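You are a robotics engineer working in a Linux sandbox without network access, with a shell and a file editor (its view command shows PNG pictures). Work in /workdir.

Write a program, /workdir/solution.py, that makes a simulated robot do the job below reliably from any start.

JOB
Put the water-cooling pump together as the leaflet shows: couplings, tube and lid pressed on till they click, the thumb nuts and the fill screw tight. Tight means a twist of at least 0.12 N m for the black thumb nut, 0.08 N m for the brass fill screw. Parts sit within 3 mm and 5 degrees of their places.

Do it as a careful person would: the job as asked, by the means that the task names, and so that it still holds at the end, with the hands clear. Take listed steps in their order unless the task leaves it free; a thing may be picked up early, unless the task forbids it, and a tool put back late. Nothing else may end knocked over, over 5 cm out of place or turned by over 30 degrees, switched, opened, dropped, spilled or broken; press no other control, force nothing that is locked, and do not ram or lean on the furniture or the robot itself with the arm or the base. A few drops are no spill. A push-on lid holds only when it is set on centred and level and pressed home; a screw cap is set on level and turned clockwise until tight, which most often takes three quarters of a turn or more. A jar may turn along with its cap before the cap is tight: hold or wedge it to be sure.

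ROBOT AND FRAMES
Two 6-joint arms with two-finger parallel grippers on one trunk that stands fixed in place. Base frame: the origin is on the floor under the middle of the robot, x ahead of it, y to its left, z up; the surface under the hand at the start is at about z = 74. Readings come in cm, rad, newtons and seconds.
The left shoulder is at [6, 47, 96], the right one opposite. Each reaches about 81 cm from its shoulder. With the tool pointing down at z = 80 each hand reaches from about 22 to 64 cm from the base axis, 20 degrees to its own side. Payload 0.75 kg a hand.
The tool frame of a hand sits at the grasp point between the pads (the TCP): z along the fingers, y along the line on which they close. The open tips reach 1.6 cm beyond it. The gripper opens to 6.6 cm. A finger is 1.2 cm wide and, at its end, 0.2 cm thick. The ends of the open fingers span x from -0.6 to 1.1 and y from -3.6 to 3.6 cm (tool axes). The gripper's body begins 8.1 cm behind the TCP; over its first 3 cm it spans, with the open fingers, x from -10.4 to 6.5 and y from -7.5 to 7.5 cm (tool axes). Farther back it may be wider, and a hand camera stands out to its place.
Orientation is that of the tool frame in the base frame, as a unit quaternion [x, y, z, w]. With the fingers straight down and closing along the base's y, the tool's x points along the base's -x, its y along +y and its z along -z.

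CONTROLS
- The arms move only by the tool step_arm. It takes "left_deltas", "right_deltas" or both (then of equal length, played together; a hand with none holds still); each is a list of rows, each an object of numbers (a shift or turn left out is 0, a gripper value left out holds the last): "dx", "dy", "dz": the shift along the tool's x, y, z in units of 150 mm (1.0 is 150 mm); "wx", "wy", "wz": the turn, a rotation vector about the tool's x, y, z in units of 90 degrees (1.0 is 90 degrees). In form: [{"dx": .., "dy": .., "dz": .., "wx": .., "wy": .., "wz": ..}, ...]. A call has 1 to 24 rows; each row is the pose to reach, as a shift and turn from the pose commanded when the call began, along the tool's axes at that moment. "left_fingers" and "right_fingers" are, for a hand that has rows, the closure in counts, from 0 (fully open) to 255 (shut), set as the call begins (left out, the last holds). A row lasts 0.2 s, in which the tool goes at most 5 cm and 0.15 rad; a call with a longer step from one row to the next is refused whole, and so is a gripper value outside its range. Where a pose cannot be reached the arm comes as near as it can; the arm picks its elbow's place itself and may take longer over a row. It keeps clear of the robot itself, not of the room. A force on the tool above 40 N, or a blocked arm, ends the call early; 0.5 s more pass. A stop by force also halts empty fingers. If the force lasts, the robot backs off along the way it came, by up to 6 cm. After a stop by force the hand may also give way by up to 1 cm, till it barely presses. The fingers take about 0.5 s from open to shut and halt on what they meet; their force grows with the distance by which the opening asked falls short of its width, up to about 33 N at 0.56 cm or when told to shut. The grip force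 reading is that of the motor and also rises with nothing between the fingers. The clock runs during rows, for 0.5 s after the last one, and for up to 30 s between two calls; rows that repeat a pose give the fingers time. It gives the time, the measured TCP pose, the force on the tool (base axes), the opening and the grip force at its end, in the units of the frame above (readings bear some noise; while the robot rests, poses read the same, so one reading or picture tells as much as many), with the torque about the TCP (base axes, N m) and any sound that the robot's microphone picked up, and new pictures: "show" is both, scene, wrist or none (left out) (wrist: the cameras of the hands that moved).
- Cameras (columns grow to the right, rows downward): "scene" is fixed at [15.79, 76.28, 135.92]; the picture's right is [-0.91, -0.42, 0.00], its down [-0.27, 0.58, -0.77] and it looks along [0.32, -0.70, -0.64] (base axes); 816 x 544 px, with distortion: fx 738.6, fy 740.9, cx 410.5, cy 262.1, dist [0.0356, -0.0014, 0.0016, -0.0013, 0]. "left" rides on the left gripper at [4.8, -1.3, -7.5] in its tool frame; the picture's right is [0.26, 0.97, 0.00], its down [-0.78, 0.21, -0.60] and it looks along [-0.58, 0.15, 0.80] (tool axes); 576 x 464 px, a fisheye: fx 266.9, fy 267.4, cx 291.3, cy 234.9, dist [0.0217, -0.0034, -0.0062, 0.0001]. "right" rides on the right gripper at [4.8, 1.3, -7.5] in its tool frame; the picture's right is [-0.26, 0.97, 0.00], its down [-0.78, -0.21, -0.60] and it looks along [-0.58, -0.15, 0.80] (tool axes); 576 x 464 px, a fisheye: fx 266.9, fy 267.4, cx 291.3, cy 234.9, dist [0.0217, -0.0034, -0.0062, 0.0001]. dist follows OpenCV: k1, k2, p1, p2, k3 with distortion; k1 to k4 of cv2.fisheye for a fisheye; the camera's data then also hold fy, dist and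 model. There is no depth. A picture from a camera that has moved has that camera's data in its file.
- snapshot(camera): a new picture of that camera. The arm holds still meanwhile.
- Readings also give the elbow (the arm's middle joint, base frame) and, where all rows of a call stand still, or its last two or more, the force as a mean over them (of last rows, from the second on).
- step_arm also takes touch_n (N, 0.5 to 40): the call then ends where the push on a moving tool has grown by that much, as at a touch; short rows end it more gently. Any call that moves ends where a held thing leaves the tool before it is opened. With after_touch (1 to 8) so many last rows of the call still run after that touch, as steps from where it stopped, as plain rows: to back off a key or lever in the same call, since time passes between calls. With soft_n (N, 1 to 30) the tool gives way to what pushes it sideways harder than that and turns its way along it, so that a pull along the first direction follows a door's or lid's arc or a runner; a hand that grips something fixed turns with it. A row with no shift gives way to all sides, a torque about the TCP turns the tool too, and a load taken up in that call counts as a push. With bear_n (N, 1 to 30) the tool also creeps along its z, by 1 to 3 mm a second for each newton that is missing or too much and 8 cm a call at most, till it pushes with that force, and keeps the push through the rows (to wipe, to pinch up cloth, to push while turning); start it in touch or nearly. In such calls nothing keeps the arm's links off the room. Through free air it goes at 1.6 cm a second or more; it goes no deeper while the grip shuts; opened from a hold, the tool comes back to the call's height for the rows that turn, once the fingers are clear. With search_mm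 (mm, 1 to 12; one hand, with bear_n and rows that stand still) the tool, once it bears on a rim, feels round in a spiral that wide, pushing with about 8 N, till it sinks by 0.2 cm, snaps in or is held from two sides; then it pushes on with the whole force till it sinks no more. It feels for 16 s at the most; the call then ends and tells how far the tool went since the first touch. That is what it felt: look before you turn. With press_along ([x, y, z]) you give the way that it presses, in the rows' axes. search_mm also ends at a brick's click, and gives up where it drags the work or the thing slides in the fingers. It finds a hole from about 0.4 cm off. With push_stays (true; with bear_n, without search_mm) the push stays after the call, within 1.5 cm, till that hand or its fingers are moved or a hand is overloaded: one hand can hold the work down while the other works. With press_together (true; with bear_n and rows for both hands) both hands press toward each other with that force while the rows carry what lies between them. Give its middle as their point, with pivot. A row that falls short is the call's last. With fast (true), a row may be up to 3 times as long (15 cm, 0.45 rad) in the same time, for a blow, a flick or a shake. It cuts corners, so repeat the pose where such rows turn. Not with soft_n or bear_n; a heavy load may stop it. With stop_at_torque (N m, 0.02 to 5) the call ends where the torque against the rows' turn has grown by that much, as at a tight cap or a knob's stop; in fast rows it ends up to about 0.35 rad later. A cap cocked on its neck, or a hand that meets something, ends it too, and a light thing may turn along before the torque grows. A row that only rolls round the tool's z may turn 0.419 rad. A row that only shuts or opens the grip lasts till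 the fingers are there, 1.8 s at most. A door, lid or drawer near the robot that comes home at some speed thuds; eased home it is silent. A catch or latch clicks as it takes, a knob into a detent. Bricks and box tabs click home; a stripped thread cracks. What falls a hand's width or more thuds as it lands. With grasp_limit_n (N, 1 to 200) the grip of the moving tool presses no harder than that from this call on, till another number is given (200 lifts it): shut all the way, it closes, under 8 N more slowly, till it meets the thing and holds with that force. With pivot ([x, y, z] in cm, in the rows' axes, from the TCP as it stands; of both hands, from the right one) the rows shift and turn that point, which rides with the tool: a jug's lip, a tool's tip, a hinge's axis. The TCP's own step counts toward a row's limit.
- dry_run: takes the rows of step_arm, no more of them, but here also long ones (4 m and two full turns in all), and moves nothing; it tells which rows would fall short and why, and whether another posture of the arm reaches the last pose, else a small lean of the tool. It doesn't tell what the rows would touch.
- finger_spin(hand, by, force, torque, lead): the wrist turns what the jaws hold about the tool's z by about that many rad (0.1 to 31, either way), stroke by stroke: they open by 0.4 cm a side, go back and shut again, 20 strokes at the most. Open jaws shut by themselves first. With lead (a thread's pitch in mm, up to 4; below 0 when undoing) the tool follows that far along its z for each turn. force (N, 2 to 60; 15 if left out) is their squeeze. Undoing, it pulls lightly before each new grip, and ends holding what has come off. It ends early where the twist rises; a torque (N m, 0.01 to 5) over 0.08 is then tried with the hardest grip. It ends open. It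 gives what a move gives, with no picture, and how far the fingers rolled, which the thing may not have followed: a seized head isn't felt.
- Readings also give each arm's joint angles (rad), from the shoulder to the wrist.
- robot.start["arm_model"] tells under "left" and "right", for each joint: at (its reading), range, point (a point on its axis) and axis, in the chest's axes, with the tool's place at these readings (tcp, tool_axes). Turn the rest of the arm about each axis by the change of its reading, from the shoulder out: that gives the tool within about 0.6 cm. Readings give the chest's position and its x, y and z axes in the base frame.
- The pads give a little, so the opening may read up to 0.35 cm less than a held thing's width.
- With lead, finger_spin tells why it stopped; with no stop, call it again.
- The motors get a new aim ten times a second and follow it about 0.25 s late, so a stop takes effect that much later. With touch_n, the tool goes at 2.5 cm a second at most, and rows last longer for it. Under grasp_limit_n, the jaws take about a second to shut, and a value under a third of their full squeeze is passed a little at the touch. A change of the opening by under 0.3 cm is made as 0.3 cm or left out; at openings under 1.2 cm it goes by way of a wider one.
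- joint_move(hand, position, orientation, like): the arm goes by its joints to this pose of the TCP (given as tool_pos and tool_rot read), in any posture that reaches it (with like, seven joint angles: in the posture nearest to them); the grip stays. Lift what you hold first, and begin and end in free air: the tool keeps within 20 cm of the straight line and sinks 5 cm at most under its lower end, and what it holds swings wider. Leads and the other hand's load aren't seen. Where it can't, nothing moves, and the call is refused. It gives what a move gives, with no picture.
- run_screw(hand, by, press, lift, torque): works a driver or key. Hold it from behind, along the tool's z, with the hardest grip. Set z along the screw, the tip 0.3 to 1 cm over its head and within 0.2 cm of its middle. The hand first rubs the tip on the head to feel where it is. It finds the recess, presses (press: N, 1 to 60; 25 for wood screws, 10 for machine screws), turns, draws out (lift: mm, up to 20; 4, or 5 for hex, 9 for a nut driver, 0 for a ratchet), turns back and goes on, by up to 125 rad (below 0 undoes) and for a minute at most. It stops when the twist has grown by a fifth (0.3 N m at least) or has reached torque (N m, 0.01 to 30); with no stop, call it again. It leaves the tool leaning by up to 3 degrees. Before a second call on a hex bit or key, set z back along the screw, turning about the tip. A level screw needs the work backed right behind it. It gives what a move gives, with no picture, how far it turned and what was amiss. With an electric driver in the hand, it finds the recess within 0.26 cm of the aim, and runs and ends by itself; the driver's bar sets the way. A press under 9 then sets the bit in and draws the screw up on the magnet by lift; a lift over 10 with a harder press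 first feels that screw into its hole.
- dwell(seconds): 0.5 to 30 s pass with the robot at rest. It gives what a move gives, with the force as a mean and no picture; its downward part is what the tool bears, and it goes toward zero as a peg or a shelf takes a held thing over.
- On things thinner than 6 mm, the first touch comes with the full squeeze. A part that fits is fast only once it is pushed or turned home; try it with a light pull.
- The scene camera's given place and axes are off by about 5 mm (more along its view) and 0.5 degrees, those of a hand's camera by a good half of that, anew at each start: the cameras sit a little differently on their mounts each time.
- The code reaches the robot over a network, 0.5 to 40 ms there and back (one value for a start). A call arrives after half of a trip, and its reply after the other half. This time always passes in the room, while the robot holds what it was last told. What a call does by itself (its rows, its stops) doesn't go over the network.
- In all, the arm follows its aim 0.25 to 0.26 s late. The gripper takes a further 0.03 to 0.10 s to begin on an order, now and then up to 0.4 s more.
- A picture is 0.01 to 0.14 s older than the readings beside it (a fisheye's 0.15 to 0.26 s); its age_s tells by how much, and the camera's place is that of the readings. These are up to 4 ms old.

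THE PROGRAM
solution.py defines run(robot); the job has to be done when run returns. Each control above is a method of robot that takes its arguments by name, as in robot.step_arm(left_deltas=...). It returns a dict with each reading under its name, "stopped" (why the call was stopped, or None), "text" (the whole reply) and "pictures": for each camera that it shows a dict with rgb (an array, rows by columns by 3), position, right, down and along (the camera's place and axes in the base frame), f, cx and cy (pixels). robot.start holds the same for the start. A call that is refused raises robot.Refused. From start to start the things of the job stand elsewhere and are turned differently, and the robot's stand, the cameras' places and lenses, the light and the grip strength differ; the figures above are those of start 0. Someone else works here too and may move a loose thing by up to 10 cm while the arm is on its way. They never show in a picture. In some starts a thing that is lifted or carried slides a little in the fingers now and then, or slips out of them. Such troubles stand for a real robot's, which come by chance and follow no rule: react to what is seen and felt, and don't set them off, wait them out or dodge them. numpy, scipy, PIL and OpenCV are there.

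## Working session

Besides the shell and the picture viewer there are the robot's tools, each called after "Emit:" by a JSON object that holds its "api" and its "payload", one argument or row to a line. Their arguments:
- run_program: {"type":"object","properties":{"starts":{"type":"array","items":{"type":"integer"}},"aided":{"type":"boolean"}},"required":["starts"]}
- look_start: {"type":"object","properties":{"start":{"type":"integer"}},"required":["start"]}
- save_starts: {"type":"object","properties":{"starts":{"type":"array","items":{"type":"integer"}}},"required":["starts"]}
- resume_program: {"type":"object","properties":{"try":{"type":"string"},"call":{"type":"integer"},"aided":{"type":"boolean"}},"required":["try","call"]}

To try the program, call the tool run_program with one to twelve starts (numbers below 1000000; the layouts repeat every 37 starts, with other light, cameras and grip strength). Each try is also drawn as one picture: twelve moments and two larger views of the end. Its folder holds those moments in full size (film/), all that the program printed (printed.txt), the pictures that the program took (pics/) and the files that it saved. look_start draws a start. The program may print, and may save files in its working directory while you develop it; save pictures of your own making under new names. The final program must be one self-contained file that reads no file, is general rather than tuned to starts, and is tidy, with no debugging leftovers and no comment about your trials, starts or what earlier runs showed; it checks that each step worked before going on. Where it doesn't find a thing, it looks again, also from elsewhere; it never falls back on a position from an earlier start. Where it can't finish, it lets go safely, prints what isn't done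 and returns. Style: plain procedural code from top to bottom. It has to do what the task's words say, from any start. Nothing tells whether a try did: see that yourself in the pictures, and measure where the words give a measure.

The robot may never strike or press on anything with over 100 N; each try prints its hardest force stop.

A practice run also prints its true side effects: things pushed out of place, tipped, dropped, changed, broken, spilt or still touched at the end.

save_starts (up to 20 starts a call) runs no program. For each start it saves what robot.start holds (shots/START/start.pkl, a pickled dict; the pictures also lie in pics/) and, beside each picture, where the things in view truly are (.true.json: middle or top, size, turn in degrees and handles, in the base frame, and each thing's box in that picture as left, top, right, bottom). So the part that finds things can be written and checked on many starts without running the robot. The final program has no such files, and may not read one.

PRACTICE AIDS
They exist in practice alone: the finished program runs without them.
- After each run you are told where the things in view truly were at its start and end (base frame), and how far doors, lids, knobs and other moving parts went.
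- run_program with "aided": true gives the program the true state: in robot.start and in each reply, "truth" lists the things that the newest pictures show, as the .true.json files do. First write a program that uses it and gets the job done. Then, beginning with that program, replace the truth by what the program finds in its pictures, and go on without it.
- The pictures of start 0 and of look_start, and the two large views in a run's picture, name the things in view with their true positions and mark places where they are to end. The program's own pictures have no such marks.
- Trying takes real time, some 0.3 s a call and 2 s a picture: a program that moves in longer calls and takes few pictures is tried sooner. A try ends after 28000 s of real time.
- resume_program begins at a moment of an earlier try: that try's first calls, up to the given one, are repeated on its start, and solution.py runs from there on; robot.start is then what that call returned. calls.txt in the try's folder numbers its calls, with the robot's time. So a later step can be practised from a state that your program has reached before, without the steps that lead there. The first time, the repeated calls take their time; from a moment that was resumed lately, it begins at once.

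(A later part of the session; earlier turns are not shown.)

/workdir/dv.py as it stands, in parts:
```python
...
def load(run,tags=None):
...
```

```bash
cd /workdir && cat src/c_vision.py src/d_arm.py
```

```text
# ---------------------------------------------------------------- pictures

OPPONENT = np.array([[0.33, 0.34, 0.33], [1.2, -1.2, 0.0], [-0.6, -0.6, 1.2]], np.float32)


def prepare(shot):
    """A camera's reply with its pose and the colour gradients that the model fits use."""
    pic = {key: shot[key] for key in ("rgb", "f", "fy", "cx", "cy", "dist", "model")}
    axes = np.array([shot["right"], shot["down"], shot["along"]]).T
    pic["T"] = frame(shot["position"], Rotation.from_matrix(axes).as_matrix())
    smooth = cv2.GaussianBlur(shot["rgb"].astype(np.float32), (0, 0), 0.8)
    colour = smooth @ OPPONENT.T
    colour[..., 1:] = cv2.GaussianBlur(colour[..., 1:], (0, 0), 0.7)
    pic["colour"] = colour
    pic["dx"] = cv2.Sobel(colour, cv2.CV_32F, 1, 0, scale=1 / 8)
    pic["dy"] = cv2.Sobel(colour, cv2.CV_32F, 0, 1, scale=1 / 8)
    lit = cv2.GaussianBlur(smooth.max(2), (0, 0), 2) > 9
    rows, cols = np.indices(lit.shape)
    if pic["model"] == "fisheye":
        radius = np.hypot(cols - pic["cx"], rows - pic["cy"])
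        lit = radius < np.percentile(radius[lit], 99.5) - 6
    else:
        lit[:] = True
    lit[:3] = lit[-3:] = lit[:, :3] = lit[:, -3:] = False
    pic["free"] = lit.astype(np.uint8)
    return pic


def to_pixels(pic, v):
    """Pixels of directions given in the camera's own axes."""
    k = pic["dist"]
    if pic["model"] == "fisheye":
        r = np.hypot(v[..., 0], v[..., 1]) + 1e-9
        t = np.minimum(np.arctan2(r, v[..., 2]), 1.45)
        t2 = t * t
        s = t * (1 + t2 * (k[0] + t2 * (k[1] + t2 * (k[2] + t2 * k[3])))) / r
        x, y = v[..., 0] * s, v[..., 1] * s
    else:
        depth = np.maximum(v[..., 2], 0.5 * np.hypot(v[..., 0], v[..., 1]) + 1e-6)
        a, b = v[..., 0] / depth, v[..., 1] / depth
        r2 = a * a + b * b
        s = 1 + r2 * (k[0] + r2 * (k[1] + r2 * k[4]))
        x = a * s + 2 * k[2] * a * b + k[3] * (r2 + 2 * a * a)
        y = b * s + k[2] * (r2 + 2 * b * b) + 2 * k[3] * a * b
    return np.stack([pic["cx"] + pic["f"] * x, pic["cy"] + pic["fy"] * y], -1)


def project(pic, points):
    return to_pixels(pic, (np.asarray(points, float) - pic["T"][:3, 3]) @ pic["T"][:3, :3])


def rays(pic, pixels):
    """Unit directions, in the base frame, of these pixels."""
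    xy = (np.asarray(pixels, float) - [pic["cx"], pic["cy"]]) / [pic["f"], pic["fy"]]
    r = np.linalg.norm(xy, axis=-1, keepdims=True) + 1e-9
    k, t = pic["dist"], r
    for _ in range(5):
        t2 = t * t
        if pic["model"] == "fisheye":
            t = r / (1 + t2 * (k[0] + t2 * (k[1] + t2 * (k[2] + t2 * k[3]))))
        else:
            t = r / (1 + t2 * (k[0] + t2 * k[1]))
    if pic["model"] != "fisheye":
        t = np.arctan(t)
    return np.concatenate([xy / r * np.sin(t), np.cos(t)], -1) @ pic["T"][:3, :3].T


def on_level(pic, pixels, z):
    d, eye = rays(pic, pixels), pic["T"][:3, 3]
    return eye + d * ((z - eye[2]) / np.minimum(d[..., 2:], -0.02))


def sample(image, pixels, mode=cv2.INTER_LINEAR):
    grid = np.asarray(pixels, np.float32)
    grid = grid.reshape(-1, grid.shape[-2] if grid.ndim > 2 else 1, 2)
    out = cv2.remap(image, grid, None, mode, borderValue=0)
    return out.reshape(np.shape(pixels)[:-1] + image.shape[2:])


def is_free(pic, pixels):
    return sample(pic["free"], pixels, cv2.INTER_NEAREST) > 0


# ---------------------------------------------------------------- models against pictures

def cast(shape, eye, d):
    """Distance, solid and outward normal where rays from eye first meet a shape (own axes)."""
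    depth, which, normal = np.full(len(d), np.inf), np.full(len(d), -1), np.zeros((len(d), 3))
    d = np.where(np.abs(d) < 1e-9, 1e-9, d)
    flat = d[:, 0] ** 2 + d[:, 1] ** 2

    def keep(t, ok, index, normal_of):
        hit = np.flatnonzero(ok & (t < depth) & (t > 0))
        if len(hit):
            depth[hit], which[hit], normal[hit] = t[hit], index, normal_of(hit)

    for i, s in enumerate(shape):
        if "low" in s:
            a, b = (s["low"] - eye) / d, (s["high"] - eye) / d
            near = np.minimum(a, b)
            t, side = near.max(1), near.argmax(1)
            keep(t, t < np.maximum(a, b).min(1), i, lambda h: -np.eye(3)[side[h]] * np.sign(d[h]))
            continue
        o = eye[:2] - s["xy"]
        z0, z1 = s["z"]
        along = d[:, :2] @ o
        for radius, sign in ((s["r"], -1), (s["bore"], 1)):
            if radius and z1 > z0:
                disc = along ** 2 - flat * (o @ o - radius ** 2)
                t = (-along + sign * np.sqrt(np.maximum(disc, 0))) / flat
                z = eye[2] + t * d[:, 2]
                keep(t, (disc > 0) & (z >= z0) & (z <= z1), i,
                     lambda h: np.c_[-sign * (o + t[h, None] * d[h, :2]) / radius, np.zeros(len(h))])
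        if eye[2] > z1 or eye[2] < z0:
            up = eye[2] > z1
            t = ((z1 if up else z0) - eye[2]) / d[:, 2]
            r2 = o @ o + 2 * t * along + t * t * flat
            keep(t, (r2 <= s["r"] ** 2) & (r2 >= s["bore"] ** 2), i, lambda h: Z if up else -Z)
    return depth, which, normal


def outline(shape, eye, step):
    """Points and tangents along every rim, corner and silhouette line of a shape."""
    points, tangents = [], []

    def line(a, b):
        n = int(np.clip(norm(b - a) / step, 2, 40))
        points.append(a + np.outer((np.arange(n) + 0.5) / n, b - a))
        tangents.append(np.tile(unit(b - a), (n, 1)))

    for s in shape:
        if "low" in s:
            ends = np.array([s["low"], s["high"]])
            for axis in range(3):
                for i, j in ((0, 0), (0, 1), (1, 0), (1, 1)):
                    a = ends[0].copy()
                    a[(axis + 1) % 3], a[(axis + 2) % 3] = ends[i, (axis + 1) % 3], ends[j, (axis + 2) % 3]
                    b = a.copy()
                    b[axis] = ends[1, axis]
                    line(a, b)
            continue
        z0, z1 = s["z"]
        for radius in (s["r"], s["bore"]):
            for z in {z0, z1} if radius else ():
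                n = int(np.clip(2 * np.pi * radius / step, 10, 90))
                t = np.arange(n) * 2 * np.pi / n
                c, n_sin = np.cos(t), np.sin(t)
                points.append(np.c_[s["xy"][0] + radius * c, s["xy"][1] + radius * n_sin, np.full(n, z)])
                tangents.append(np.c_[-n_sin, c, np.zeros(n)])
        o = eye[:2] - s["xy"]
        if norm(o) > s["r"] and z1 - z0 > 0.25:
            for sign in (-1, 1):
                xy = s["xy"] + s["r"] * way(heading(o) + sign * np.arccos(s["r"] / norm(o)))[:2]
                line(np.r_[xy, z0], np.r_[xy, z1])
    return np.vstack(points), np.vstack(tangents)


def paint(eye, d, things):
    """Distance, thing, expected colour and glossiness along rays through (shape, pose) things."""
    depth, owner = np.full(len(d), np.inf), np.full(len(d), -1)
    colour, gloss = np.tile(MAT, (len(d), 1)), np.zeros(len(d))
    for k, (shape, T) in enumerate(things):
        t, which, normal = cast(shape, at(inv(T), eye), d @ T[:3, :3])
        hit = np.flatnonzero(t < depth)
        looks = np.array([LOOKS[s["look"]] for s in shape])[which[hit]]
        up = np.clip(normal[hit] @ T[2, :3], 0, 1)[:, None]
        colour[hit] = looks[:, :3] * up + looks[:, 3:6] * (1 - up)
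        depth[hit], owner[hit], gloss[hit] = t[hit], k, looks[:, 6]
    return depth, owner, colour, gloss


def edges(pic, shape, T, others=(), spacing=3.0):
    """The model's edge points that this picture should show, with the colour step across each."""
    if callable(shape):
        return shape(pic, T)
    eye = pic["T"][:3, 3]
    local, tangent = outline(shape, at(inv(T), eye), spacing * norm(T[:3, 3] - eye) / pic["f"])
    points = at(T, local)
    pixels = project(pic, points)
    inside = is_free(pic, pixels)
    total = len(points)
    local, points, pixels, tangent = local[inside], points[inside], pixels[inside], tangent[inside]
    distance = np.linalg.norm(points - eye, axis=1)
    d = unit(points - eye)
    across = unit(np.cross(d, tangent @ T[:3, :3].T)) / pic["f"]
    probes = np.vstack([unit(d + k * across) for k in (0.05, -0.05, 1.2, -1.2)])
    depth, owner, colour, gloss = (v.reshape((4, len(d)) + v.shape[1:])
                                   for v in paint(eye, probes, [(shape, T), *others]))
    seen = ((owner[:2] == 0) & (np.abs(depth[:2] - distance) < 0.03 + 0.012 * distance)).any(0)
    seen &= depth[:2].min(0) > distance - 0.03 - 0.012 * distance
    step = (colour[2] - colour[3]) @ OPPONENT.T
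    contrast = np.linalg.norm(step, axis=1)
    seen &= (contrast > 9) & (np.abs(colour[0] - colour[1]).sum(1) > 8)
    normal = project(pic, eye + d + across) - pixels
    along = project(pic, points + 0.01 * tangent @ T[:3, :3].T) - pixels
    perp = unit(along[:, ::-1] * [1, -1])
    normal = perp * np.sign((perp * normal).sum(1, keepdims=True))
    found = {"local": local, "pixels": pixels, "normal": normal, "step": unit(step),
             "contrast": contrast, "gloss": gloss[2:].max(0)}
    found = {key: v[seen] for key, v in found.items()}
    found["inside"] = inside.sum() / total
    return found


def response(pic, e, pixels):
    """How well the gradient at pixels (edge point by candidate) agrees with each expected step."""
    dx, dy = sample(pic["dx"], pixels), sample(pic["dy"], pixels)
    nx, ny = e["normal"][:, 0, None, None], e["normal"][:, 1, None, None]
    g, sideways = dx * nx + dy * ny, dx * ny - dy * nx
    step, gloss = e["step"][:, None, :], e["gloss"][:, None]
    match = (g * step).sum(2)
    match += gloss * (np.abs(g[..., 0]) * np.maximum(np.abs(step[..., 0]), 0.5) - g[..., 0] * step[..., 0])
    return match - 0.5 * np.linalg.norm(sideways, axis=2)


def agreement(e, match):
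    return np.clip(match / (1.0 + 0.035 * e["contrast"][:, None]), 0, 1)


def slide(pic, shape, T, reach, others=()):
    """The best score of the model within reach pixels of T, and T swung about the camera to it."""
    e = edges(pic, shape, T, others, spacing=4.0)
    if len(e["local"]) < 10:
        return 0.0, T
    e = {key: v[::1 + len(e["local"]) // 160] for key, v in e.items() if key != "inside"}
    ticks = np.arange(-reach, reach + 0.1, 1.5)
    shifts = np.stack(np.meshgrid(ticks, ticks), -1).reshape(-1, 2)
    score = agreement(e, response(pic, e, e["pixels"][:, None] + shifts)).mean(0)
    best = np.argmax(score - 0.03 * (shifts ** 2).sum(1) / reach ** 2)
    middle = e["pixels"].mean(0)
    swing = align(rays(pic, middle), rays(pic, middle + shifts[best]))
    eye, centre = pic["T"][:3, 3], at(T, e["local"].mean(0))
    return float(score[best]), shifted(T, eye + swing @ (centre - eye) - centre)


def measure(pic, e, T, reach):
    """Offsets along each edge point's normal to the edge that the picture shows, with weights."""
    pixels = project(pic, at(T, e["local"]))
    ticks = np.arange(-reach - 0.5, reach + 0.51, 0.5)
    match = response(pic, e, pixels[:, None] + ticks[:, None] * e["normal"][:, None])
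    peak = (match[:, 1:-1] >= match[:, :-2]) & (match[:, 1:-1] > match[:, 2:])
    enough = 2.0 + 0.08 * e["contrast"][:, None]
    rank = np.where(peak, np.tanh(match[:, 1:-1] / enough), -1) * (1 - 0.35 * (ticks[1:-1] / reach) ** 2)
    k, i = np.arange(len(pixels)), rank.argmax(1) + 1
    a, b, c = match[k, i - 1], match[k, i], match[k, i + 1]
    offset = ticks[i] + 0.25 * np.clip((a - c) / np.minimum(a - 2 * b + c, -1e-6), -1, 1)
    weight = agreement(e, b[:, None])[:, 0] ** 2 * peak[k, i - 1]
    return pixels, offset, weight


def fit(pic, shape, T, prior, others=(), reaches=(6, 3, 2)):
    """Pose of a shape from its edges. prior: pose, centre and covariance of shift and turn.

    Returns the pose, a score from 0 to 1, the number of edge points and the pose's covariance.
    """
    T0, centre0, cov = prior
    middle = at(inv(T0), centre0)
    stiffness = np.linalg.inv(cov)
    H = stiffness
    for reach in reaches:
        e = edges(pic, shape, T, others)
        if len(e["local"]) < 10:
            return T, 0.0, 0, cov
        for _ in range(3):
            pixels, offset, weight = measure(pic, e, T, reach)
            points, centre = at(T, e["local"]), at(T, middle)
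            slope = np.stack([((project(pic, points + 0.01 * a) - pixels) * e["normal"]).sum(1) / 0.01
                              for a in (X, Y, Z)], 1)
            J = np.c_[slope, np.cross(points - centre, slope)]
            back = np.r_[centre0 - centre, rotvec(T0[:3, :3] @ T[:3, :3].T)]
            weight *= min(1.0, 60 / (weight.sum() + 1e-6)) / 0.6 ** 2
            twist = np.zeros(6)
            for scale in (0.7 * reach, 0.4 * reach, 0.3 * reach):
                w = weight / (1 + ((offset - J @ twist) / scale) ** 2) ** 2
                H = (J.T * w) @ J + stiffness
                twist = np.linalg.solve(H, (J.T * w) @ offset + stiffness @ back)
            T = twisted(T, twist, centre)
    _, offset, weight = measure(pic, e, T, 2)
    score = float(np.mean(np.sqrt(weight) * np.clip(1.75 - np.abs(offset), 0, 1)))
    return T, score, len(offset), np.linalg.inv(H)


def finger_edges(width):
    """The outline of both finger tips at this opening, as a model in the tool frame."""
    def model(pic, T):
        local, tangent, inner = [], [], []
        for side in (1, -1):
            mirror, out = np.array([1, side, 1]), np.array([0, width / 2, 0])
            for a, b, count, start, end in FINGER_LINES:
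                a, b = (np.array(a) + out) * mirror, (np.array(b) + out) * mirror
                local += list(a + np.outer(np.linspace(start, end, count), b - a))
                tangent += [unit(b - a)] * count
                inner += [(np.array([0, 0.5, -1]) + out) * mirror] * count
        local, n = np.array(local), len(local)
        pixels = project(pic, at(T, local))
        normal = unit((project(pic, at(T, local + 0.01 * np.array(tangent))) - pixels)[:, ::-1] * [1, -1])
        normal *= np.sign(((pixels - project(pic, at(T, inner))) * normal).sum(1, keepdims=True))
        return {"local": local, "pixels": pixels, "normal": normal, "step": np.tile(X, (n, 1)),
                "contrast": np.full(n, 80.0), "gloss": np.zeros(n), "inside": 1.0}
    return model


def hull_mask(pic, points, grow):
    """The pixels covered by the convex body with these corners."""
    points = np.asarray(points, float)
    k = np.linspace(0, 1, 6)[:, None, None, None]
    dense = (points[:, None] * k + points[None] * (1 - k)).reshape(-1, 3)
    mask = np.zeros(pic["free"].shape, np.uint8)
    hull = cv2.convexHull(np.round(project(pic, dense)).astype(np.int32))
    cv2.fillConvexPoly(mask, hull, 1)
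    if grow:
        cv2.polylines(mask, [hull], True, 1, 2 * grow)
    return mask > 0


def hide_fingers(pic, tool, width):
    for side in (1, -1):
        for piece, grow in zip(FINGER_BODIES, (3, 6, 6)):
            corners = (np.array(piece) + [0, width / 2, 0]) * [1, side, 1]
            pic["free"][hull_mask(pic, at(tool, corners), grow)] = 0
    pic["free"][385:] = 0


# ---------------------------------------------------------------- arm models

HANDS = ("left", "right")
JOINTS = [0, 1, 3, 4, 5, 6]
ARM = {}


def other(hand):
    return HANDS[1 - HANDS.index(hand)]


def spin(angle):
    c, s = np.cos(angle), np.sin(angle)
    return np.array([[c, -s, 0], [s, c, 0], [0, 0, 1]])


def nod(angle):
    c, s = np.cos(angle), np.sin(angle)
    return np.array([[c, 0, s], [0, 1, 0], [-s, 0, c]])


def pointing(yaw, pitch=0.0):
    """Fingers down with the camera looking along yaw; pitch lifts the fingertips that way."""
    return spin(yaw) @ nod(np.pi - pitch)


def read_arm_model(start, hand):
    model = start["arm_model"][hand]
    points = np.array(model["point"])[JOINTS] + start["chest position"]
    upper, sign = points[2] - points[1], np.sign(model["axis"][0][2])
    signs = np.array([sign, 1, 1, sign, 1, sign])
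    ARM[hand] = {
        "shoulder": points[1], "signs": signs, "range": np.sort(np.array(model["range"])[JOINTS] * signs[:, None]),
        "links": (norm(upper), norm(points[4] - points[2]),
                  norm(np.array(model["tcp"]) + start["chest position"] - points[4])),
        "crank": angle_between(upper, Z) * np.sign(upper @ way(sign * model["at"][0])) - model["at"][1],
        "zero": np.zeros(6), "held": None, "closure": 0}


def forward(hand, q):
    arm = ARM[hand]
    base = spin(q[0])
    forearm = base @ nod(q[1] + q[2])
    R = forearm @ spin(q[3]) @ nod(q[4]) @ spin(q[5])
    upper = base @ nod(q[1] + arm["crank"])[:, 2]
    return frame(arm["shoulder"] + np.array([upper, forearm[:, 2], R[:, 2]]).T @ arm["links"], R)


def backward(hand, T):
    """Joint angles for a tool pose, elbow up and wrist bent down; stretched where it is too far."""
    arm = ARM[hand]
    a, b, c = arm["links"]
    wrist = T[:3, 3] - c * T[:3, 2] - arm["shoulder"]
    span = norm(wrist)
    bend = np.arccos(np.clip((span ** 2 - a * a - b * b) / (2 * a * b), -1, 1))
    upper = np.arccos(wrist[2] / span) - np.arctan2(b * np.sin(bend), a + b * np.cos(bend))
    R = (spin(heading(wrist)) @ nod(upper + bend)).T @ T[:3, :3]
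    return np.array([heading(wrist), upper - arm["crank"], bend + arm["crank"], np.arctan2(R[1, 2], R[0, 2]),
                     np.arccos(np.clip(R[2, 2], -1, 1)), np.arctan2(R[2, 1], -R[2, 0])])


def jacobian(hand, q):
    T = forward(hand, q)
    return np.array([gap(T, forward(hand, q + 1e-4 * e)) / 1e-4 for e in np.eye(6)]).T


def joints_for(hand, T, margin=0.03):
    """The motor angles that truly put the tool at T, or None where that is out of reach."""
    true = backward(hand, T)
    q = true - ARM[hand]["zero"]
    low, high = ARM[hand]["range"].T
    within = (q > low + margin).all() and (q < high - margin).all()
    return q if within and 0.27 < min(q[2], true[2]) < 2.7 and q[4] > 0.15 and abs(q[3]) < 2 else None


def tool(hand):
    """Where the tool truly is, by the last reading."""
    return forward(hand, ARM[hand]["q"] + ARM[hand]["zero"])


def radial(hand, p):
    return heading(p - ARM[hand]["shoulder"])


def stretch(hand, p):
    return norm((p - ARM[hand]["shoulder"])[:2])


def adjust(sightings, poses, hands):
    """Finds the motors' zero errors, the cameras' mounts and the poses of things on the table.

    A sighting is (hand, motor angles, key of the thing, its pose in the camera's frame, information).
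    """
    keys = sorted({s[2] for s in sightings})
    start = {h: 12 * i for i, h in enumerate(hands)}
    start.update({k: 12 * len(hands) + 3 * i for i, k in enumerate(keys)})
    x = np.zeros(12 * len(hands) + 3 * len(keys))
    spread = np.r_[[0.03, 0.012, 0.012, 0.04, 0.04, 0.04, 0.025, 0.02, 0.035, 0.004, 0.004, 0.004] * len(hands),
                   [5, 5, 0.5] * len(keys)]
    for h in hands:
        x[start[h]:start[h] + 6] = ARM[h]["zero"]

    def mount(h, v):
        return twisted(ARM[h]["seen mount"], v, np.zeros(3))

    def thing(k, v):
        return twisted(poses[k], np.r_[v[:2], 0, 0, 0, v[2]], poses[k][:3, 3])

    def miss(s, v):
        camera = forward(s[0], s[1] + v[:6]) @ mount(s[0], v[6:12])
        return gap(s[3], inv(camera) @ thing(s[2], v[12:]))

    for robust in (30, 10, 4, 3, 3):
        H, g = np.diag(spread ** -2.0), -x / spread ** 2
        for s in sightings:
            index = np.r_[start[s[0]] + np.arange(12), start[s[2]] + np.arange(3)]
            r = miss(s, x[index])
            J = np.array([miss(s, x[index] + 1e-5 * e) - r for e in np.eye(15)]).T / 1e-5
            W = s[4] / (1 + r @ s[4] @ r / robust ** 2)
            H[np.ix_(index, index)] += J.T @ W @ J
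            g[index] -= J.T @ W @ r
        x += np.linalg.solve(H, g)
    for h in hands:
        ARM[h]["zero"] = x[start[h]:start[h] + 6]
        ARM[h]["mount"] = mount(h, x[start[h] + 6:start[h] + 12])
    return {k: thing(k, x[start[k]:start[k] + 3]) for k in keys}


def sighting(pic, key, T, cov):
    """What a fit tells about a thing's pose, in the frame of the camera."""
    turn = np.kron(np.eye(2), pic["T"][:3, :3].T)
    seen = inv(pic["T"]) @ T
    wobble = np.vstack([np.cross(np.eye(3), seen[:3, 3]).T, np.eye(3)]) * 0.002
    cov = turn @ cov @ turn.T + wobble @ wobble.T + np.diag([0.03, 0.03, 0.03, 0.002, 0.002, 0.002]) ** 2
    return pic["hand"], pic["q"], key, seen, np.linalg.inv(cov)
```

```bash
cd /workdir && cat src/e_move.py src/f_see.py dv.py ex.py
```

```text
# ---------------------------------------------------------------- moving the arms

STATE = {}


def read(reply):
    for hand in HANDS:
        if hand + "_tool_pos" in reply:
            arm = ARM[hand]
            turn = Rotation.from_quat(reply[hand + "_tool_rot"]).as_matrix()
            arm["q"] = backward(hand, frame(reply[hand + "_tool_pos"], turn))
            arm["width"] = reply[hand + "_gripper_width"]
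            arm["force"] = np.array(reply[hand + "_wrist_force"])


def call(control, **args):
    reply = getattr(STATE["robot"], control)(**args)
    read(reply)
    return reply


def row(base, T):
    d = inv(base) @ T
    values = np.r_[d[:3, 3] / 15, rotvec(d[:3, :3]) / (90 * DEG)]
    return dict(zip(("dx", "dy", "dz", "wx", "wy", "wz"), map(float, values)))


def play(hand, aims, **options):
    """Sends a list of motor aims as rows. Returns the last reply."""
    arm, last, poses = ARM[hand], forward(hand, ARM[hand]["aim"]), []
    for aim in aims:
        T = forward(hand, aim)
        step = gap(last, T)
        parts = int(max(norm(step[:3]) / 4.5, norm(step[3:]) / 0.14)) + 1
        poses += [twisted(last, step * (k + 1) / parts, last[:3, 3]) for k in range(parts)]
        last = T
    show = options.pop("show", "none")
    for first in range(0, len(poses), 24):
        base, chunk = forward(hand, arm["aim"]), poses[first:first + 24]
        reply = call("step_arm", **{hand + "_deltas": [row(base, T) for T in chunk]},
                     show=show if first + 24 >= len(poses) else "none", **options)
        arm["aim"] = backward(hand, chunk[-1])
        if reply["stopped"] or "reach" in reply["text"]:
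            arm["aim"] = arm["q"].copy()
            break
    return reply


def move(hand, T, pace=3.0, free=True, **options):
    """Takes the tool straight to T, aiming each joint beyond its goal by what friction holds back."""
    arm = ARM[hand]
    q0, q1 = arm["q"] + arm["zero"], backward(hand, T)
    p0, p1 = tool(hand)[:3, 3], T[:3, 3]
    length = max(norm(p1 - p0) / pace, np.abs(q1 - q0).max() / (0.04 * pace), 0.1)
    times = np.linspace(0, 1, int(np.ceil(length * 1.4 + 0.8)) + 1)[1:]
    settled, side, aims = arm["q"].copy(), np.zeros(6), []
    for s in 0.6 * np.sin(times * np.pi / 2) + 0.4 * times * (2 - times):
        turn = forward(hand, q0 + s * (q1 - q0))[:3, :3]
        q = backward(hand, frame(p0 + s * (p1 - p0), turn)) - arm["zero"]
        moves = np.abs(q - settled) > SLACK
        side, settled = np.where(moves, np.sign(q - settled), side), np.where(moves, q, settled)
        aims.append(q - SAG + side * FRICTION)
    reply = play(hand, aims + [aims[-1], q - SAG if free else aims[-1]], **options)
    arm["side"] = side
    if free and not reply["stopped"]:
        arm["aim"] += np.clip(arm["q"] - q, -0.02, 0.02) * np.where(side, 0.5, 0.2)
    return reply

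# ---------------------------------------------------------------- the things on the table

TABLE = 74.0
THINGS = {}
MOUNTED = {}
SIGHTINGS = []


def kind(name):
    return name.rstrip("0123456789 ")


def raised(shape, offset):
    return [{**s, "low": s["low"] + offset, "high": s["high"] + offset} if "low" in s else
            {**s, "xy": s["xy"] + offset[:2], "z": (s["z"][0] + offset[2], s["z"][1] + offset[2])} for s in shape]


def shape_of(name):
    """A thing's solids; the body's include every part that is mounted on it."""
    parts = MOUNTED.items() if name == "body" else ()
    return SHAPES[kind(name)] + [s for part, seat in parts for s in raised(SHAPES[kind(part)], seat)]


def bounds(shape):
    """Middle and radius of a ball around a shape."""
    low = np.min([s["low"] if "low" in s else np.r_[s["xy"] - s["r"], s["z"][0]] for s in shape], 0)
    high = np.max([s["high"] if "low" in s else np.r_[s["xy"] + s["r"], s["z"][1]] for s in shape], 0)
    return (low + high) / 2, norm(high - low) / 2


def middle(name, T=None):
    return at(THINGS[name] if T is None else T, bounds(shape_of(name))[0])


def around(T, centre, sideways, height, tilt, turn):
    return T, centre, np.diag([sideways, sideways, height, tilt, tilt, turn]) ** 2


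def neighbours(pic, name, T):
    """The other things that overlap this one in the picture."""
    eye, near = pic["T"][:3, 3], []

    def cone(thing, pose):
        ray = middle(thing, pose) - eye
        return ray, np.arcsin(min(1.0, bounds(shape_of(thing))[1] / norm(ray)))

    ray, size = cone(name, T)
    for thing, pose in THINGS.items():
        other_ray, other_size = cone(thing, pose)
        if thing != name and angle_between(ray, other_ray) < size + other_size:
            near.append((shape_of(thing), pose))
    return near


def look(hand):
    """A picture from the hand's camera, placed by the calibrated arm, with the fingers blanked."""
    arm = ARM[hand]
    pic = prepare(call("snapshot", camera=hand)["pictures"][hand])
    pic.update(hand=hand, q=arm["q"], T=tool(hand) @ arm["mount"])
    hide_fingers(pic, tool(hand), arm["width"])
    if arm["held"]:
        THINGS[arm["held"]] = tool(hand) @ arm["grip"]
    return pic


def find_mount(hand, shot):
    """Where the camera sits on the hand, from the open fingertips in its picture."""
    pic, T, model = prepare(shot), forward(hand, ARM[hand]["q"]), finger_edges(ARM[hand]["width"])
    prior = around(T, pic["T"][:3, 3], 0.25, 0.25, 0.005, 0.005)
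    T, score, _, _ = fit(pic, model, slide(pic, model, T, 20)[1], prior, reaches=(8, 4, 2))
    return score, inv(T) @ pic["T"]


def refit(pic, name, T, spread, reach=0):
    """Pose, score, edge count and covariance of a thing that is about at T."""
    shape, near = shape_of(name), neighbours(pic, name, T)
    prior = around(T, middle(name, T), *spread)
    if reach:
        T = slide(pic, shape, T, reach, near)[1]
    return fit(pic, shape, T, prior, near)
import glob,pickle,sys,time
for f in sorted(glob.glob('/workdir/src/[a-y]_*.py')): exec(compile(open(f).read(),f,'exec'))
np.set_printoptions(suppress=True,precision=2,linewidth=200)
def draw(pic,items,z=2,gamma=.7,crop=None):
    im=(255*(pic['rgb'][...,::-1]/255.)**gamma).astype(np.uint8)
    im=cv2.resize(im,None,fx=z,fy=z,interpolation=cv2.INTER_CUBIC)
    allp=[]
    for k,(sh,T) in enumerate(items):
        e=edges(pic,sh,T,[it for j,it in enumerate(items) if j!=k])
        for u in e['pixels']: cv2.circle(im,tuple(((u+.5)*z-.5).round().astype(int)),1 if z>2 else 0,(255,0,255) if k==0 else (0,255,255),-1)
        allp.append(e['pixels'])
    if crop:
        c=allp[0].mean(0) if len(allp[0]) else np.array([288,200]);im=cv2.getRectSubPix(im,(int(crop*z),int(crop*z)),tuple(map(float,c*z)))
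    return im
def sheet(ims,n,name='v/a.png'):
    ims=list(ims)
    while len(ims)%n: ims.append(ims[0]*0)
    cv2.imwrite(name,np.vstack([np.hstack(ims[i:i+n]) for i in range(0,len(ims),n)]))
def tool_of(r,h): return frame(r[h+'_tool_pos'],Rotation.from_quat(r[h+'_tool_rot']).as_matrix())
def mount_of(pic,tool,w):
    cov=np.diag([.25,.25,.25,.005,.005,.005])**2
    T=slide(pic,finger_edges(w),tool,20)[1]
    T,s,n,_=fit(pic,finger_edges(w),T,(tool,pic['T'][:3,3],cov),reaches=(8,4,2))
    return inv(T)@pic['T'],s
def load(run,tags=None):
    D=pickle.load(open(f'runs/{run}/log.pkl','rb'));M={};out=[]
    for h in ('left','right'):
        c=[mount_of(prepare(r['pictures'][h]),tool_of(r,h),6.6) for r in [D['start']]+[e['r'] for e in D['log'] if h in e['r'].get('pictures',{}) and e['r'].get(h+'_gripper_width',0)>6.5][:5]]
        M[h]=max(c,key=lambda x:x[1])[0]
    for e in D['log']:
        h=e['hand']
        if h in e['r'].get('pictures',{}) and (tags is None or any(t in (e['tag'] or '') for t in tags)):
            e['shot']=e['r']['pictures'][h];e['mount']=M[h];e['start']=D['start'];e['run']=run;out.append(e)
    return out
def pic_of(e):
    pic=prepare(e['shot']);hide_fingers(pic,pic['T']@inv(e['mount']),e['r'][e['hand']+'_gripper_width']);return pic
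def bundle(model,P,keys,items,iters=4,intr=False,minscore=.55):
    # items: dict(e,T,cov,[others],[centre])
    groups=sorted({(i['e']['run'],i['e']['hand']) for i in items}) if intr else []
    I={g:np.zeros(3) for g in groups};nk=len(keys);N=nk+3*len(groups)+1
    for it in range(iters):
        A=np.eye(N)*10;A[nk:-1,nk:-1]*=.002;bb=np.zeros(N);sc=[];rs=[];sh=model(P)
        for i in items:
            pic=pic_of(i['e']);g=(i['e']['run'],i['e']['hand'])
            if intr: pic['f']+=I[g][0];pic['fy']+=I[g][0];pic['cx']+=I[g][1];pic['cy']+=I[g][2]
            ot=i.get('others',())
            if 'prior' not in i:
                i['prior']=(i['T'],i['T'][:3,3],i['cov']);i['T']=slide(pic,sh,i['T'],i.get('reach',30),ot)[1]
            T,s,n,_=fit(pic,sh,i['T'],i['prior'],ot,reaches=(7,4,2) if it<2 else (3,2));i['T']=T;i['score']=s;sc.append(s)
            if s<minscore*(.6 if it<2 else 1): continue
            eye=pic['T'][:3,3];step=3*norm(T[:3,3]-eye)/pic['f'];le=at(inv(T),eye)
            e=edges(pic,sh,T,ot);L0=outline(sh,le,step)[0];idx=np.abs(e['local'][:,None]-L0).sum(2).argmin(1)
            u,off,wt=measure(pic,e,T,4 if it<2 else 2);pts=at(T,e['local'])
            slope=np.stack([((project(pic,pts+.01*a)-u)*e['normal']).sum(1)/.01 for a in(X,Y,Z)],1)
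            Jp=np.zeros((len(u),N))
            for j,k in enumerate(keys):
                L1=outline(model({**P,k:P[k]+1e-6}),le,step)[0]
                if len(L1)==len(L0): Jp[:,j]=(((L1-L0)[idx]@T[:3,:3].T)*slope).sum(1)/1e-6
            Jp[np.abs(Jp)>500]=0
            if intr:
                j=nk+3*groups.index(g);Jp[:,j]=((u-[pic['cx'],pic['cy']])*e['normal']).sum(1)/pic['f'];Jp[:,j+1:j+3]=e['normal']
            Jp[:,-1]=np.sign(e['step'][:,0])*(e['gloss']==0)*(1 if intr else 0)
            Jm=np.c_[slope,np.cross(pts-T[:3,3],slope),Jp];wt=wt/(1+(off/(2 if it<2 else .8))**2)**2;rs.append(np.sqrt((wt*off**2).sum()/wt.sum()))
            wt*=min(1,60/wt.sum())/.36
            H=(Jm.T*wt)@Jm;gg=(Jm.T*wt)@off;S=np.linalg.inv(i['cov']);H[:6,:6]+=S;gg[:6]+=S@gap(T,i['prior'][0])
            K=H[6:,:6]@np.linalg.inv(H[:6,:6]);A+=H[6:,6:]-K@H[:6,6:];bb+=gg[6:]-K@gg[:6]
        dp=np.linalg.solve(A,bb)
        for k,v in zip(keys,dp):P[k]=round(float(P[k]+v),3)
        for j,g in enumerate(groups): I[g]+=dp[nk+3*j:nk+3*j+3]
        if it in(0,iters-2,iters-1): print(P,np.round([np.mean(sc),np.min(sc),np.mean(rs),dp[-1]],2),len(rs))
    if intr: print(I)
    return P
RUNS=[f'005_start{s}' for s in (0,2,7,27)]
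def truth_pose(t): return frame(t['centre'][:2]+[74],rot(Z*t['yaw']*DEG))
from dv import *
import os
PICS=[];N=[0];TRUTH={}
_call=call
def call(control,**a):
    r=_call(control,**a);N[0]+=1;STATE['t']=r.get('t',STATE.get('t'));STATE['r']=r
    if r.get('truth'): TRUTH['now']=r['truth']
    extra=[l for l in r['text'].split('\n') if l and not l.startswith(('t:','left_','right_','chest','left joints','right joints','truth','stops so far'))]
    if control!='snapshot' and (extra or r['stopped']): print('   >',N[0],control,[x[:130] for x in extra] or r['stopped'])
    return r
import dv;dv.call=call
KIND={'pump body':'body','orange impeller':'impeller','red seal ring':'ring','white pump top':'top','blue strainer':'strainer','black thumb nut':'nut','chrome hose coupling':'coupling','clear reservoir tube':'tube','black reservoir lid':'lid','brass fill screw':'screw','fitting holder':'fitting holder','seal holder':'seal holder'}
def from_truth(L):
    out={}
    for t in L:
        k=KIND.get(t['name'])
        if not k: continue
        n=k
        if k in('nut','coupling'): n=f"{k} {1+sum(kind(x)==k for x in out)}"
        if t['tilt']<45: T=frame(t['centre'][:2]+[75.33 if k=='ring' else 74],spin(t['yaw']*DEG))
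        else:
            R=align(Z,way((t['yaw']+(90 if k=='tube' else 0))*DEG));T=frame(t['centre']-R@bounds(SHAPES[k])[0],R)
        out[n]=T
    return out
def rel(kinds):
    L=TRUTH['now'];b=[t for t in L if t['name']=='pump body']
    if b: TRUTH['b']=b[0]
    B=truth_pose(TRUTH['b'])
    for t in L:
        if KIND.get(t['name']) in kinds:
            p=at(inv(B),t['centre'])
            if norm(p[:2])<10: print('   truth',t['name'],p[:2],np.array(t['foot_top_z'])-74,'tilt',t['tilt'],'size',t['size'],'dyaw',t['yaw']-TRUTH['b']['yaw'],'body',TRUTH['b']['centre'],TRUTH['b']['yaw'])
def keep(pic,names,label,crop=300):
    im=draw(pic,[(shape_of(n),THINGS[n]) for n in names],z=1.5,crop=None)
    im=im[:480,110:750].copy();cv2.putText(im,label,(5,15),0,.5,(0,255,255),1)
    cv2.imwrite(f'k{len(PICS):02d}.jpg',im);PICS.append(label)
def checkpoint(name):
    print('CHECKPOINT',name,N[0],STATE['t'])
    os.makedirs('/workdir/ck',exist_ok=True)
    pickle.dump((ARM,THINGS,MOUNTED,SIGHTINGS,N,TRUTH),open(f"/workdir/ck/{STATE['t']:.1f}_{forward('left',ARM['left']['q'])[0,3]:.2f}.pkl",'wb'))
def begin(robot):
    STATE['robot']=robot;STATE['t']=robot.start['t']
    if robot.start['t']>0:
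        f=min(glob.glob('/workdir/ck/*.pkl'),key=lambda f:np.abs(np.array(os.path.basename(f)[:-4].split('_'),float)-[robot.start['t'],robot.start['left_tool_pos'][0]])@[1,10]);print(f)
        for a,b in zip((ARM,THINGS,MOUNTED,SIGHTINGS,N,TRUTH),pickle.load(open(f,'rb'))):
            a.clear();a.update(b) if isinstance(a,dict) else a.extend(b)
        return False
    for h in HANDS: read_arm_model(robot.start,h)
    read(robot.start)
    for h in HANDS:
        ARM[h]['aim']=ARM[h]['q']-SAG;s,M=find_mount(h,robot.start['pictures'][h]);ARM[h]['mount']=ARM[h]['seen mount']=M;print(h,'mount',s)
    THINGS.update(from_truth(robot.start['truth']));TRUTH['now']=robot.start['truth'];TRUTH['b']=[t for t in TRUTH['now'] if 'body' in t['name']][0]
    return True
def calibrate(h):
    c=THINGS['body'][:3,3];pics=[];move(other(h),frame((28,-45 if h=='left' else 45,102),pointing(0)))
    for yaw,pitch,z in((0,0,94),(70,0,91),(-70,0,91),(-30,25,92),(30,25,92),(0,-15,91)):
        a=radial(h,c)+yaw*DEG
        for back in np.arange(0,30,2.):
            T=frame(np.r_[(c-way(a)*(3+pitch*.25)-way(radial(h,c))*back)[:2],z],pointing(a,pitch*DEG))
            if joints_for(h,T,.08) is not None: break
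        move(h,T);pics.append(look(h))
    for it in range(2):
        S=[s for s in SIGHTINGS if s[0]!=h]
        for pic in pics:
            pic['T']=forward(h,pic['q']+ARM[h]['zero'])@ARM[h]['mount']
            for n in('body','top','fitting holder','seal holder','impeller','lid'):
                if n not in THINGS or not is_free(pic,project(pic,middle(n))[None])[0]: continue
                T,s,k,cov=refit(pic,n,THINGS[n],(2,1,.06,.08),45 if it==0 else 9)
                if s>.6 and k>25: S.append(sighting(pic,n,T,cov))
        THINGS.update(adjust(S,THINGS,[x for x in HANDS if any(s[0]==x for s in S)]));print(len(S),'zero',ARM[h]['zero']/DEG)
    SIGHTINGS[:]=S
def closure(w): return int(np.clip((6.6-w)/6.6*255*.99,0,255))
def grip(h,w,**o):
    return play(h,[ARM[h]['aim']]*3,**{h+'_fingers':closure(w) if w else 255},**o)
def settle(h,T,tol=.06,tries=4,pace=1.):
    for i in range(tries):
        move(h,T,pace);e=gap(T,tool(h))
        if norm(e[:2])<tol and abs(e[2])<2*tol: break
    return i+1,e[:3]*10
def travel(h,T,z=None):
    z=z or max(87,T[2,3]);T0=tool(h)
    if T0[2,3]<z-.5: move(h,shifted(T0,(z-T0[2,3])*Z),2)
    move(h,shifted(T,(z-T[2,3])*Z))
    if T[2,3]<z-.1: move(h,T,2)
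def pick(h,n,tip,yaw,w,force,xoff=0.,local=(0,0),side=0):
    a=ARM[h]
    def goal(): R=pointing(yaw);return frame(at(THINGS[n],(*local,tip+1.6))-R[:,0]*xoff+R[:,1]*side,R)
    top=bounds(shape_of(n))[0][2]*2
    travel(h,shifted(goal(),(top-tip+2.5)*Z));grip(h,w)
    pic=look(h);T,s,k,_=refit(pic,n,THINGS[n],(.8,.05,.01,.1),25)
    if s<.55:
        C=[v for m,v in from_truth(TRUTH['now']).items() if kind(m)==kind(n)];THINGS[n]=min(C,key=lambda v:norm(v[:3,3]-THINGS[n][:3,3]));print('MOVED',n,THINGS[n][:3,3])
        travel(h,shifted(goal(),(top-tip+2.5)*Z));pic=look(h);T,s,k,_=refit(pic,n,THINGS[n],(.8,.05,.01,.1),30);assert s>.55
    print(n,'before grasp',round(s,2),k,gap(THINGS[n],T));THINGS[n]=T;keep(pic,[n],'pre '+n)
    print(' settle',settle(h,shifted(goal(),(top-tip+.4)*Z),.1,2),settle(h,goal(),.1,4))
    G=inv(tool(h))@THINGS[n];r=grip(h,0,grasp_limit_n=force);print(' width',a['width'],r[h+'_finger_force'],'grip',G[:3,3])
    G[1,3]-=at(G,(*local,0))[1]+side;a['held'],a['grip']=n,G
    move(h,shifted(tool(h),4*Z),1.5);inhand(h,look(h))
def inhand(h,pic):
    a=ARM[h];n=a['held'];T,s,k,_=refit(pic,n,THINGS[n],(.15,.05,.03,.03),6)
    d=inv(tool(h))@T;print(' in hand',round(s,2),k,d[:3,3],'d',gap(a['grip'],d),'w',a['width'])
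    if s>.5: a['grip']=d;THINGS[n]=T
    keep(pic,[n,'body'],'held '+n);assert a['width']>.2 and s>.3
def seat_tool(h,seat,yaw):
    a=ARM[h];B=THINGS['body'];G=a['grip']
    if a['held']=='top': R=B[:3,:3]@G[:3,:3].T
    else: R=pointing(yaw);R=align(R@G[:3,2],Z)@R
    return frame(at(B,seat)-R@G[:3,3],R)
def hover(h,seat,yaw,above):
    travel(h,shifted(seat_tool(h,seat,yaw),(above+1.2)*Z),max(88,seat_tool(h,seat,yaw)[2,3]+above+2));pic=look(h)
    T,s,k,_=refit(pic,'body',THINGS['body'],(.4,.1,.006,.03),9);print(' pump',round(s,2),k,gap(THINGS['body'],T))
    if s>.5: THINGS['body']=T
    inhand(h,pic)
def where(h): return at(inv(THINGS['body']),(tool(h)@ARM[h]['grip'])[:3,3])
def lower(h,seat,yaw,zs,off=(0,0,0)):
    print(' settle',settle(h,shifted(seat_tool(h,seat,yaw),zs[0]*Z+off)))
    for z in zs[1:]:
        move(h,shifted(seat_tool(h,seat,yaw),z*Z+off),.4,free=False);print('  aim',z,'at',where(h)-seat,'F',ARM[h]['force'],'w',ARM[h]['width'])
def let_go(h,w,up=4):
    a=ARM[h];n=a['held'];THINGS[n]=tool(h)@a['grip'];play(h,[a['q']-SAG]);grip(h,w);a['held']=None
    move(h,shifted(tool(h),up*Z),1);pic=look(h);keep(pic,[n,'body'],'let go '+n);rel([kind(n)]);return pic
def mount(n,seat): MOUNTED[n]=np.array(seat,float);THINGS.pop(n)
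def near_yaw(h,p,yaws): return min(yaws,key=lambda y:abs(wrap(y-radial(h,p))))
```

```bash
cd /workdir && cat exp1.py exp2.py solution.py sh.py st.py && ls runs ck && python3 -c "
import json;d=json.load(open('shots/7/pics/'+sorted(__import__('os').listdir('shots/7/pics'))[0])) if 0 else None
" ; ls shots/7 shots/7/pics; cat runs/010_start7/calls.txt | head -50
```

```text
import sys; sys.path.insert(0,'/workdir')
from ex import *
def run(robot):
    h='left'
    if begin(robot):
        calibrate(h);checkpoint('cal')
    by=heading(THINGS['body'][:3,0]);cy=near_yaw(h,THINGS['body'][:3,3],[by,by+np.pi])
    MOUNTED['impeller'][2]=2.78
    n='ring';y=heading(THINGS['seal holder'][:3,1]);pick(h,n,-.2,near_yaw(h,THINGS[n][:3,3],[y,y+np.pi]),6.2,3,.1)
    seat=np.array([-1.8,0,4.05]);hover(h,seat,cy,.6);lower(h,seat,cy,[1.2,.7,.4,.2,0]);let_go(h,5.6);mount(n,seat);checkpoint(n)
    n='top';y=heading(THINGS[n][:3,0]);ys=[y,y+np.pi];k=int(np.argmin([max(abs(wrap(y+j*np.pi-radial(h,THINGS[n][:3,3]))),abs(wrap(by+j*np.pi-radial(h,THINGS['body'][:3,3])))) for j in(0,1)]))
    pick(h,n,.5,ys[k],6.6,30,0,(-.2,0))
    seat=np.array([0,0,4.05]);hover(h,seat,cy,3);lower(h,seat,cy,[3.1,2.6,2,1,.5,0,-.3]);let_go(h,6.6,6);mount(n,seat);checkpoint(n)
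    n=min([x for x in THINGS if kind(x)=='nut'],key=lambda x:stretch(h,THINGS[x][:3,3]));pick(h,n,.3,radial(h,THINGS[n][:3,3])+.8,3,15)
    xy=min(STUDS,key=lambda s:stretch(h,at(THINGS['body'],(*s,0))));seat=np.array([*xy,6.24]);cy=radial(h,THINGS['body'][:3,3])
    hover(h,seat,cy,.7);lower(h,seat,cy,[.95,.6,.3,0]);checkpoint('nut down');look(h);rel(['nut'])
    for i in range(2):
        r=call('finger_spin',hand=h,by=12,force=15,torque=.15,lead=.7);print(where(h)-seat,ARM[h]['width'],r[h+'_moment'],ARM[h]['q']);keep(look(h),[n,'body'],'spun');rel(['nut'])
        a=ARM[h];a['aim']=a['q'].copy();grip(h,3);q=a['q'].copy();q[5]=0;move(h,forward(h,q+a['zero']));settle(h,seat_tool(h,seat+.2*Z,cy))
    ARM[h]['aim']=ARM[h]['q'].copy();let_go(h,3)
import sys; sys.path.insert(0,'/workdir')
from ex import *
def run(robot):
    h='left'
    if begin(robot):
        calibrate(h);checkpoint('cal')
    by=heading(THINGS['body'][:3,0]);cy=near_yaw(h,THINGS['body'][:3,3],[by,by+np.pi])
    MOUNTED['impeller'][2]=2.78
    n='ring';y=heading(THINGS['seal holder'][:3,1]);pick(h,n,.05,near_yaw(h,THINGS[n][:3,3],[y,y+np.pi]),1.3,8,.3,side=2.25)
    seat=np.array([-1.8,0,4.05]);hover(h,seat,cy,1.1);lower(h,seat,cy,[1.3,.9,.6,.4]);checkpoint('ring down');keep(look(h),[n],'down');rel([n]);let_go(h,.8);mount(n,seat);checkpoint(n)
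    n='top';y=heading(THINGS[n][:3,0]);ys=[y,y+np.pi];k=int(np.argmin([max(abs(wrap(y+j*np.pi-radial(h,THINGS[n][:3,3]))),abs(wrap(by+j*np.pi-radial(h,THINGS['body'][:3,3])))) for j in(0,1)]))
    pick(h,n,.5,ys[k],6.6,30,0,(-.2,0))
    seat=np.array([0,0,4.05]);hover(h,seat,cy,3);lower(h,seat,cy,[3.1,2.6,2,1,.5,0,-.3]);let_go(h,6.6,6);rel(['ring','impeller']);mount(n,seat);checkpoint(n)
    n=min([x for x in THINGS if kind(x)=='nut'],key=lambda x:stretch(h,THINGS[x][:3,3]));pick(h,n,.3,radial(h,THINGS[n][:3,3])+.8,3,15)
    xy=min(STUDS,key=lambda s:stretch(h,at(THINGS['body'],(*s,0))));seat=np.array([*xy,6.24]);cy=radial(h,THINGS['body'][:3,3])
    hover(h,seat,cy,.7);lower(h,seat,cy,[.95,.6,.3]);checkpoint('nut down');look(h);rel(['nut'])
    r=call('finger_spin',hand=h,by=12,force=15,torque=.15,lead=.7);print(where(h)-seat,ARM[h]['width'],r[h+'_moment'],ARM[h]['q']);keep(look(h),[n,'body'],'spun');rel(['nut'])
import sys,re; sys.path.insert(0,'/workdir')
from ex import *
def run(robot):
    h='left';begin(robot);a=ARM[h]
    move('right',frame((28,-45,102),pointing(0)))
    first=True
    for y in (-3,20,40):
      for z in (75.9,80,86):
        o=f'y{y} z{z}: '
        for yaw in (0,45,90,-45,-90,-135,180):
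            R=pointing(yaw*DEG)
            q=backward(h,frame((30,y,90),R))
            if abs(q[5])>2.9: o+='   -- ';continue
            move(h,frame((32,max(y,2),92),R));base=forward(h,a['aim'])
            xs=np.arange(29,12,-1.);rows=[row(base,frame((x,y,z),R)) for x in xs]
            r=robot.dry_run(left_deltas=rows);t=r['text']
            if first: print(t,r.keys());first=False
            m=re.search(r'rows? (\d+)',t);o+=f"{xs[int(m.group(1))-1] if m else 0:5.0f}{'b' if 'body' in t else ' '}"
        print(o)
import sys,glob,cv2,numpy as np
fs=sorted(glob.glob(f'runs/{sys.argv[1]}/k*.jpg'));idx=eval(sys.argv[2]) if len(sys.argv)>2 else range(len(fs))
ims=[cv2.imread(fs[i]) for i in idx];n=3
while len(ims)%n: ims.append(ims[0]*0)
cv2.imwrite('v/a.png',np.vstack([np.hstack(ims[i:i+n]) for i in range(0,len(ims),n)]))
import json,pickle,numpy as np,collections,glob
def things(s):
    out=[]
    for c in ('scene','left','right'):
        for t in json.load(open(f'shots/{s}/pics/000_{c}.true.json'))['things']:
            if not any(o['name']==t['name'] and o['centre']==t['centre'] for o in out): out.append(t)
    return out
if __name__=='__main__':
  D=collections.defaultdict(list)
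  for s in list(range(39))+[74]:
    d=pickle.load(open(f'shots/{s}/start.pkl','rb'))
    T=things(s)
    for t in T: D[t['name']].append(t['centre']+[t['yaw'],t['tilt']]+t['size']+t['foot_top_z'])
    b=[t for t in T if t['name']=='pump body'][0]
    print(s,len(T),b['centre'],b['yaw'],d['chest position'],np.round(d['arm_model']['left']['point'][1],0),d['left_tool_pos'],d['right_tool_pos'],np.round(d['pictures']['scene']['position']))
  np.set_printoptions(suppress=True,linewidth=200)
  for k,v in D.items():
    v=np.array(v);print(k,len(v));print('  ',v.min(0));print('  ',v.max(0))
ck:
108.7_40.24.pkl
113.2_40.37.pkl
115.6_38.21.pkl
163.8_38.29.pkl
170.4_38.44.pkl
202.7_36.23.pkl
204.7_36.02.pkl
33.2_38.83.pkl
33.2_38.86.pkl
33.9_38.46.pkl
70.5_38.04.pkl

runs:
003_start0
004_start0
005_start0
005_start2
005_start27
005_start7
006_start39
006_start7
007_start7
008_start7
009_start7
010_start7
011_start7
012_start7
013_start7
014_start2
014_start7
015_start7
016_start7
017_start2
shots/7:
pics
start.pkl

shots/7/pics:
000_left.json
000_left.png
000_left.true.json
000_right.json
000_right.png
000_right.true.json
000_scene.json
000_scene.png
000_scene.true.json
1 4.2 s step_arm
2 7.6 s step_arm
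3 7.6 s snapshot
4 11.8 s step_arm
5 11.8 s snapshot
6 17.3 s step_arm
7 19.7 s step_arm
8 19.7 s snapshot
9 22.7 s step_arm
10 22.7 s snapshot
11 28.1 s step_arm
12 29.4 s step_arm
13 29.4 s snapshot
14 33.2 s step_arm
15 33.2 s snapshot
16 37.9 s step_arm
17 40.0 s step_arm
18 41.3 s step_arm
19 41.4 s snapshot
20 43.1 s step_arm
21 44.3 s step_arm
22 45.8 s step_arm
23 48.5 s step_arm
24 50.6 s step_arm
25 50.6 s snapshot
26 52.8 s step_arm
27 56.2 s step_arm
28 58.3 s step_arm
29 58.3 s snapshot
30 59.9 s step_arm
31 61.2 s step_arm
32 62.8 s step_arm
33 64.3 s step_arm
34 66.0 s step_arm
35 66.8 s step_arm
36 68.1 s step_arm
37 70.5 s step_arm
38 70.5 s snapshot
39 72.0 s step_arm
40 76.6 s step_arm
41 78.9 s step_arm
42 80.2 s step_arm
43 80.3 s snapshot
44 82.4 s step_arm
45 83.7 s step_arm
46 84.8 s step_arm
47 86.2 s step_arm
48 88.3 s step_arm
49 90.7 s step_arm
50 90.7 s snapshot
```

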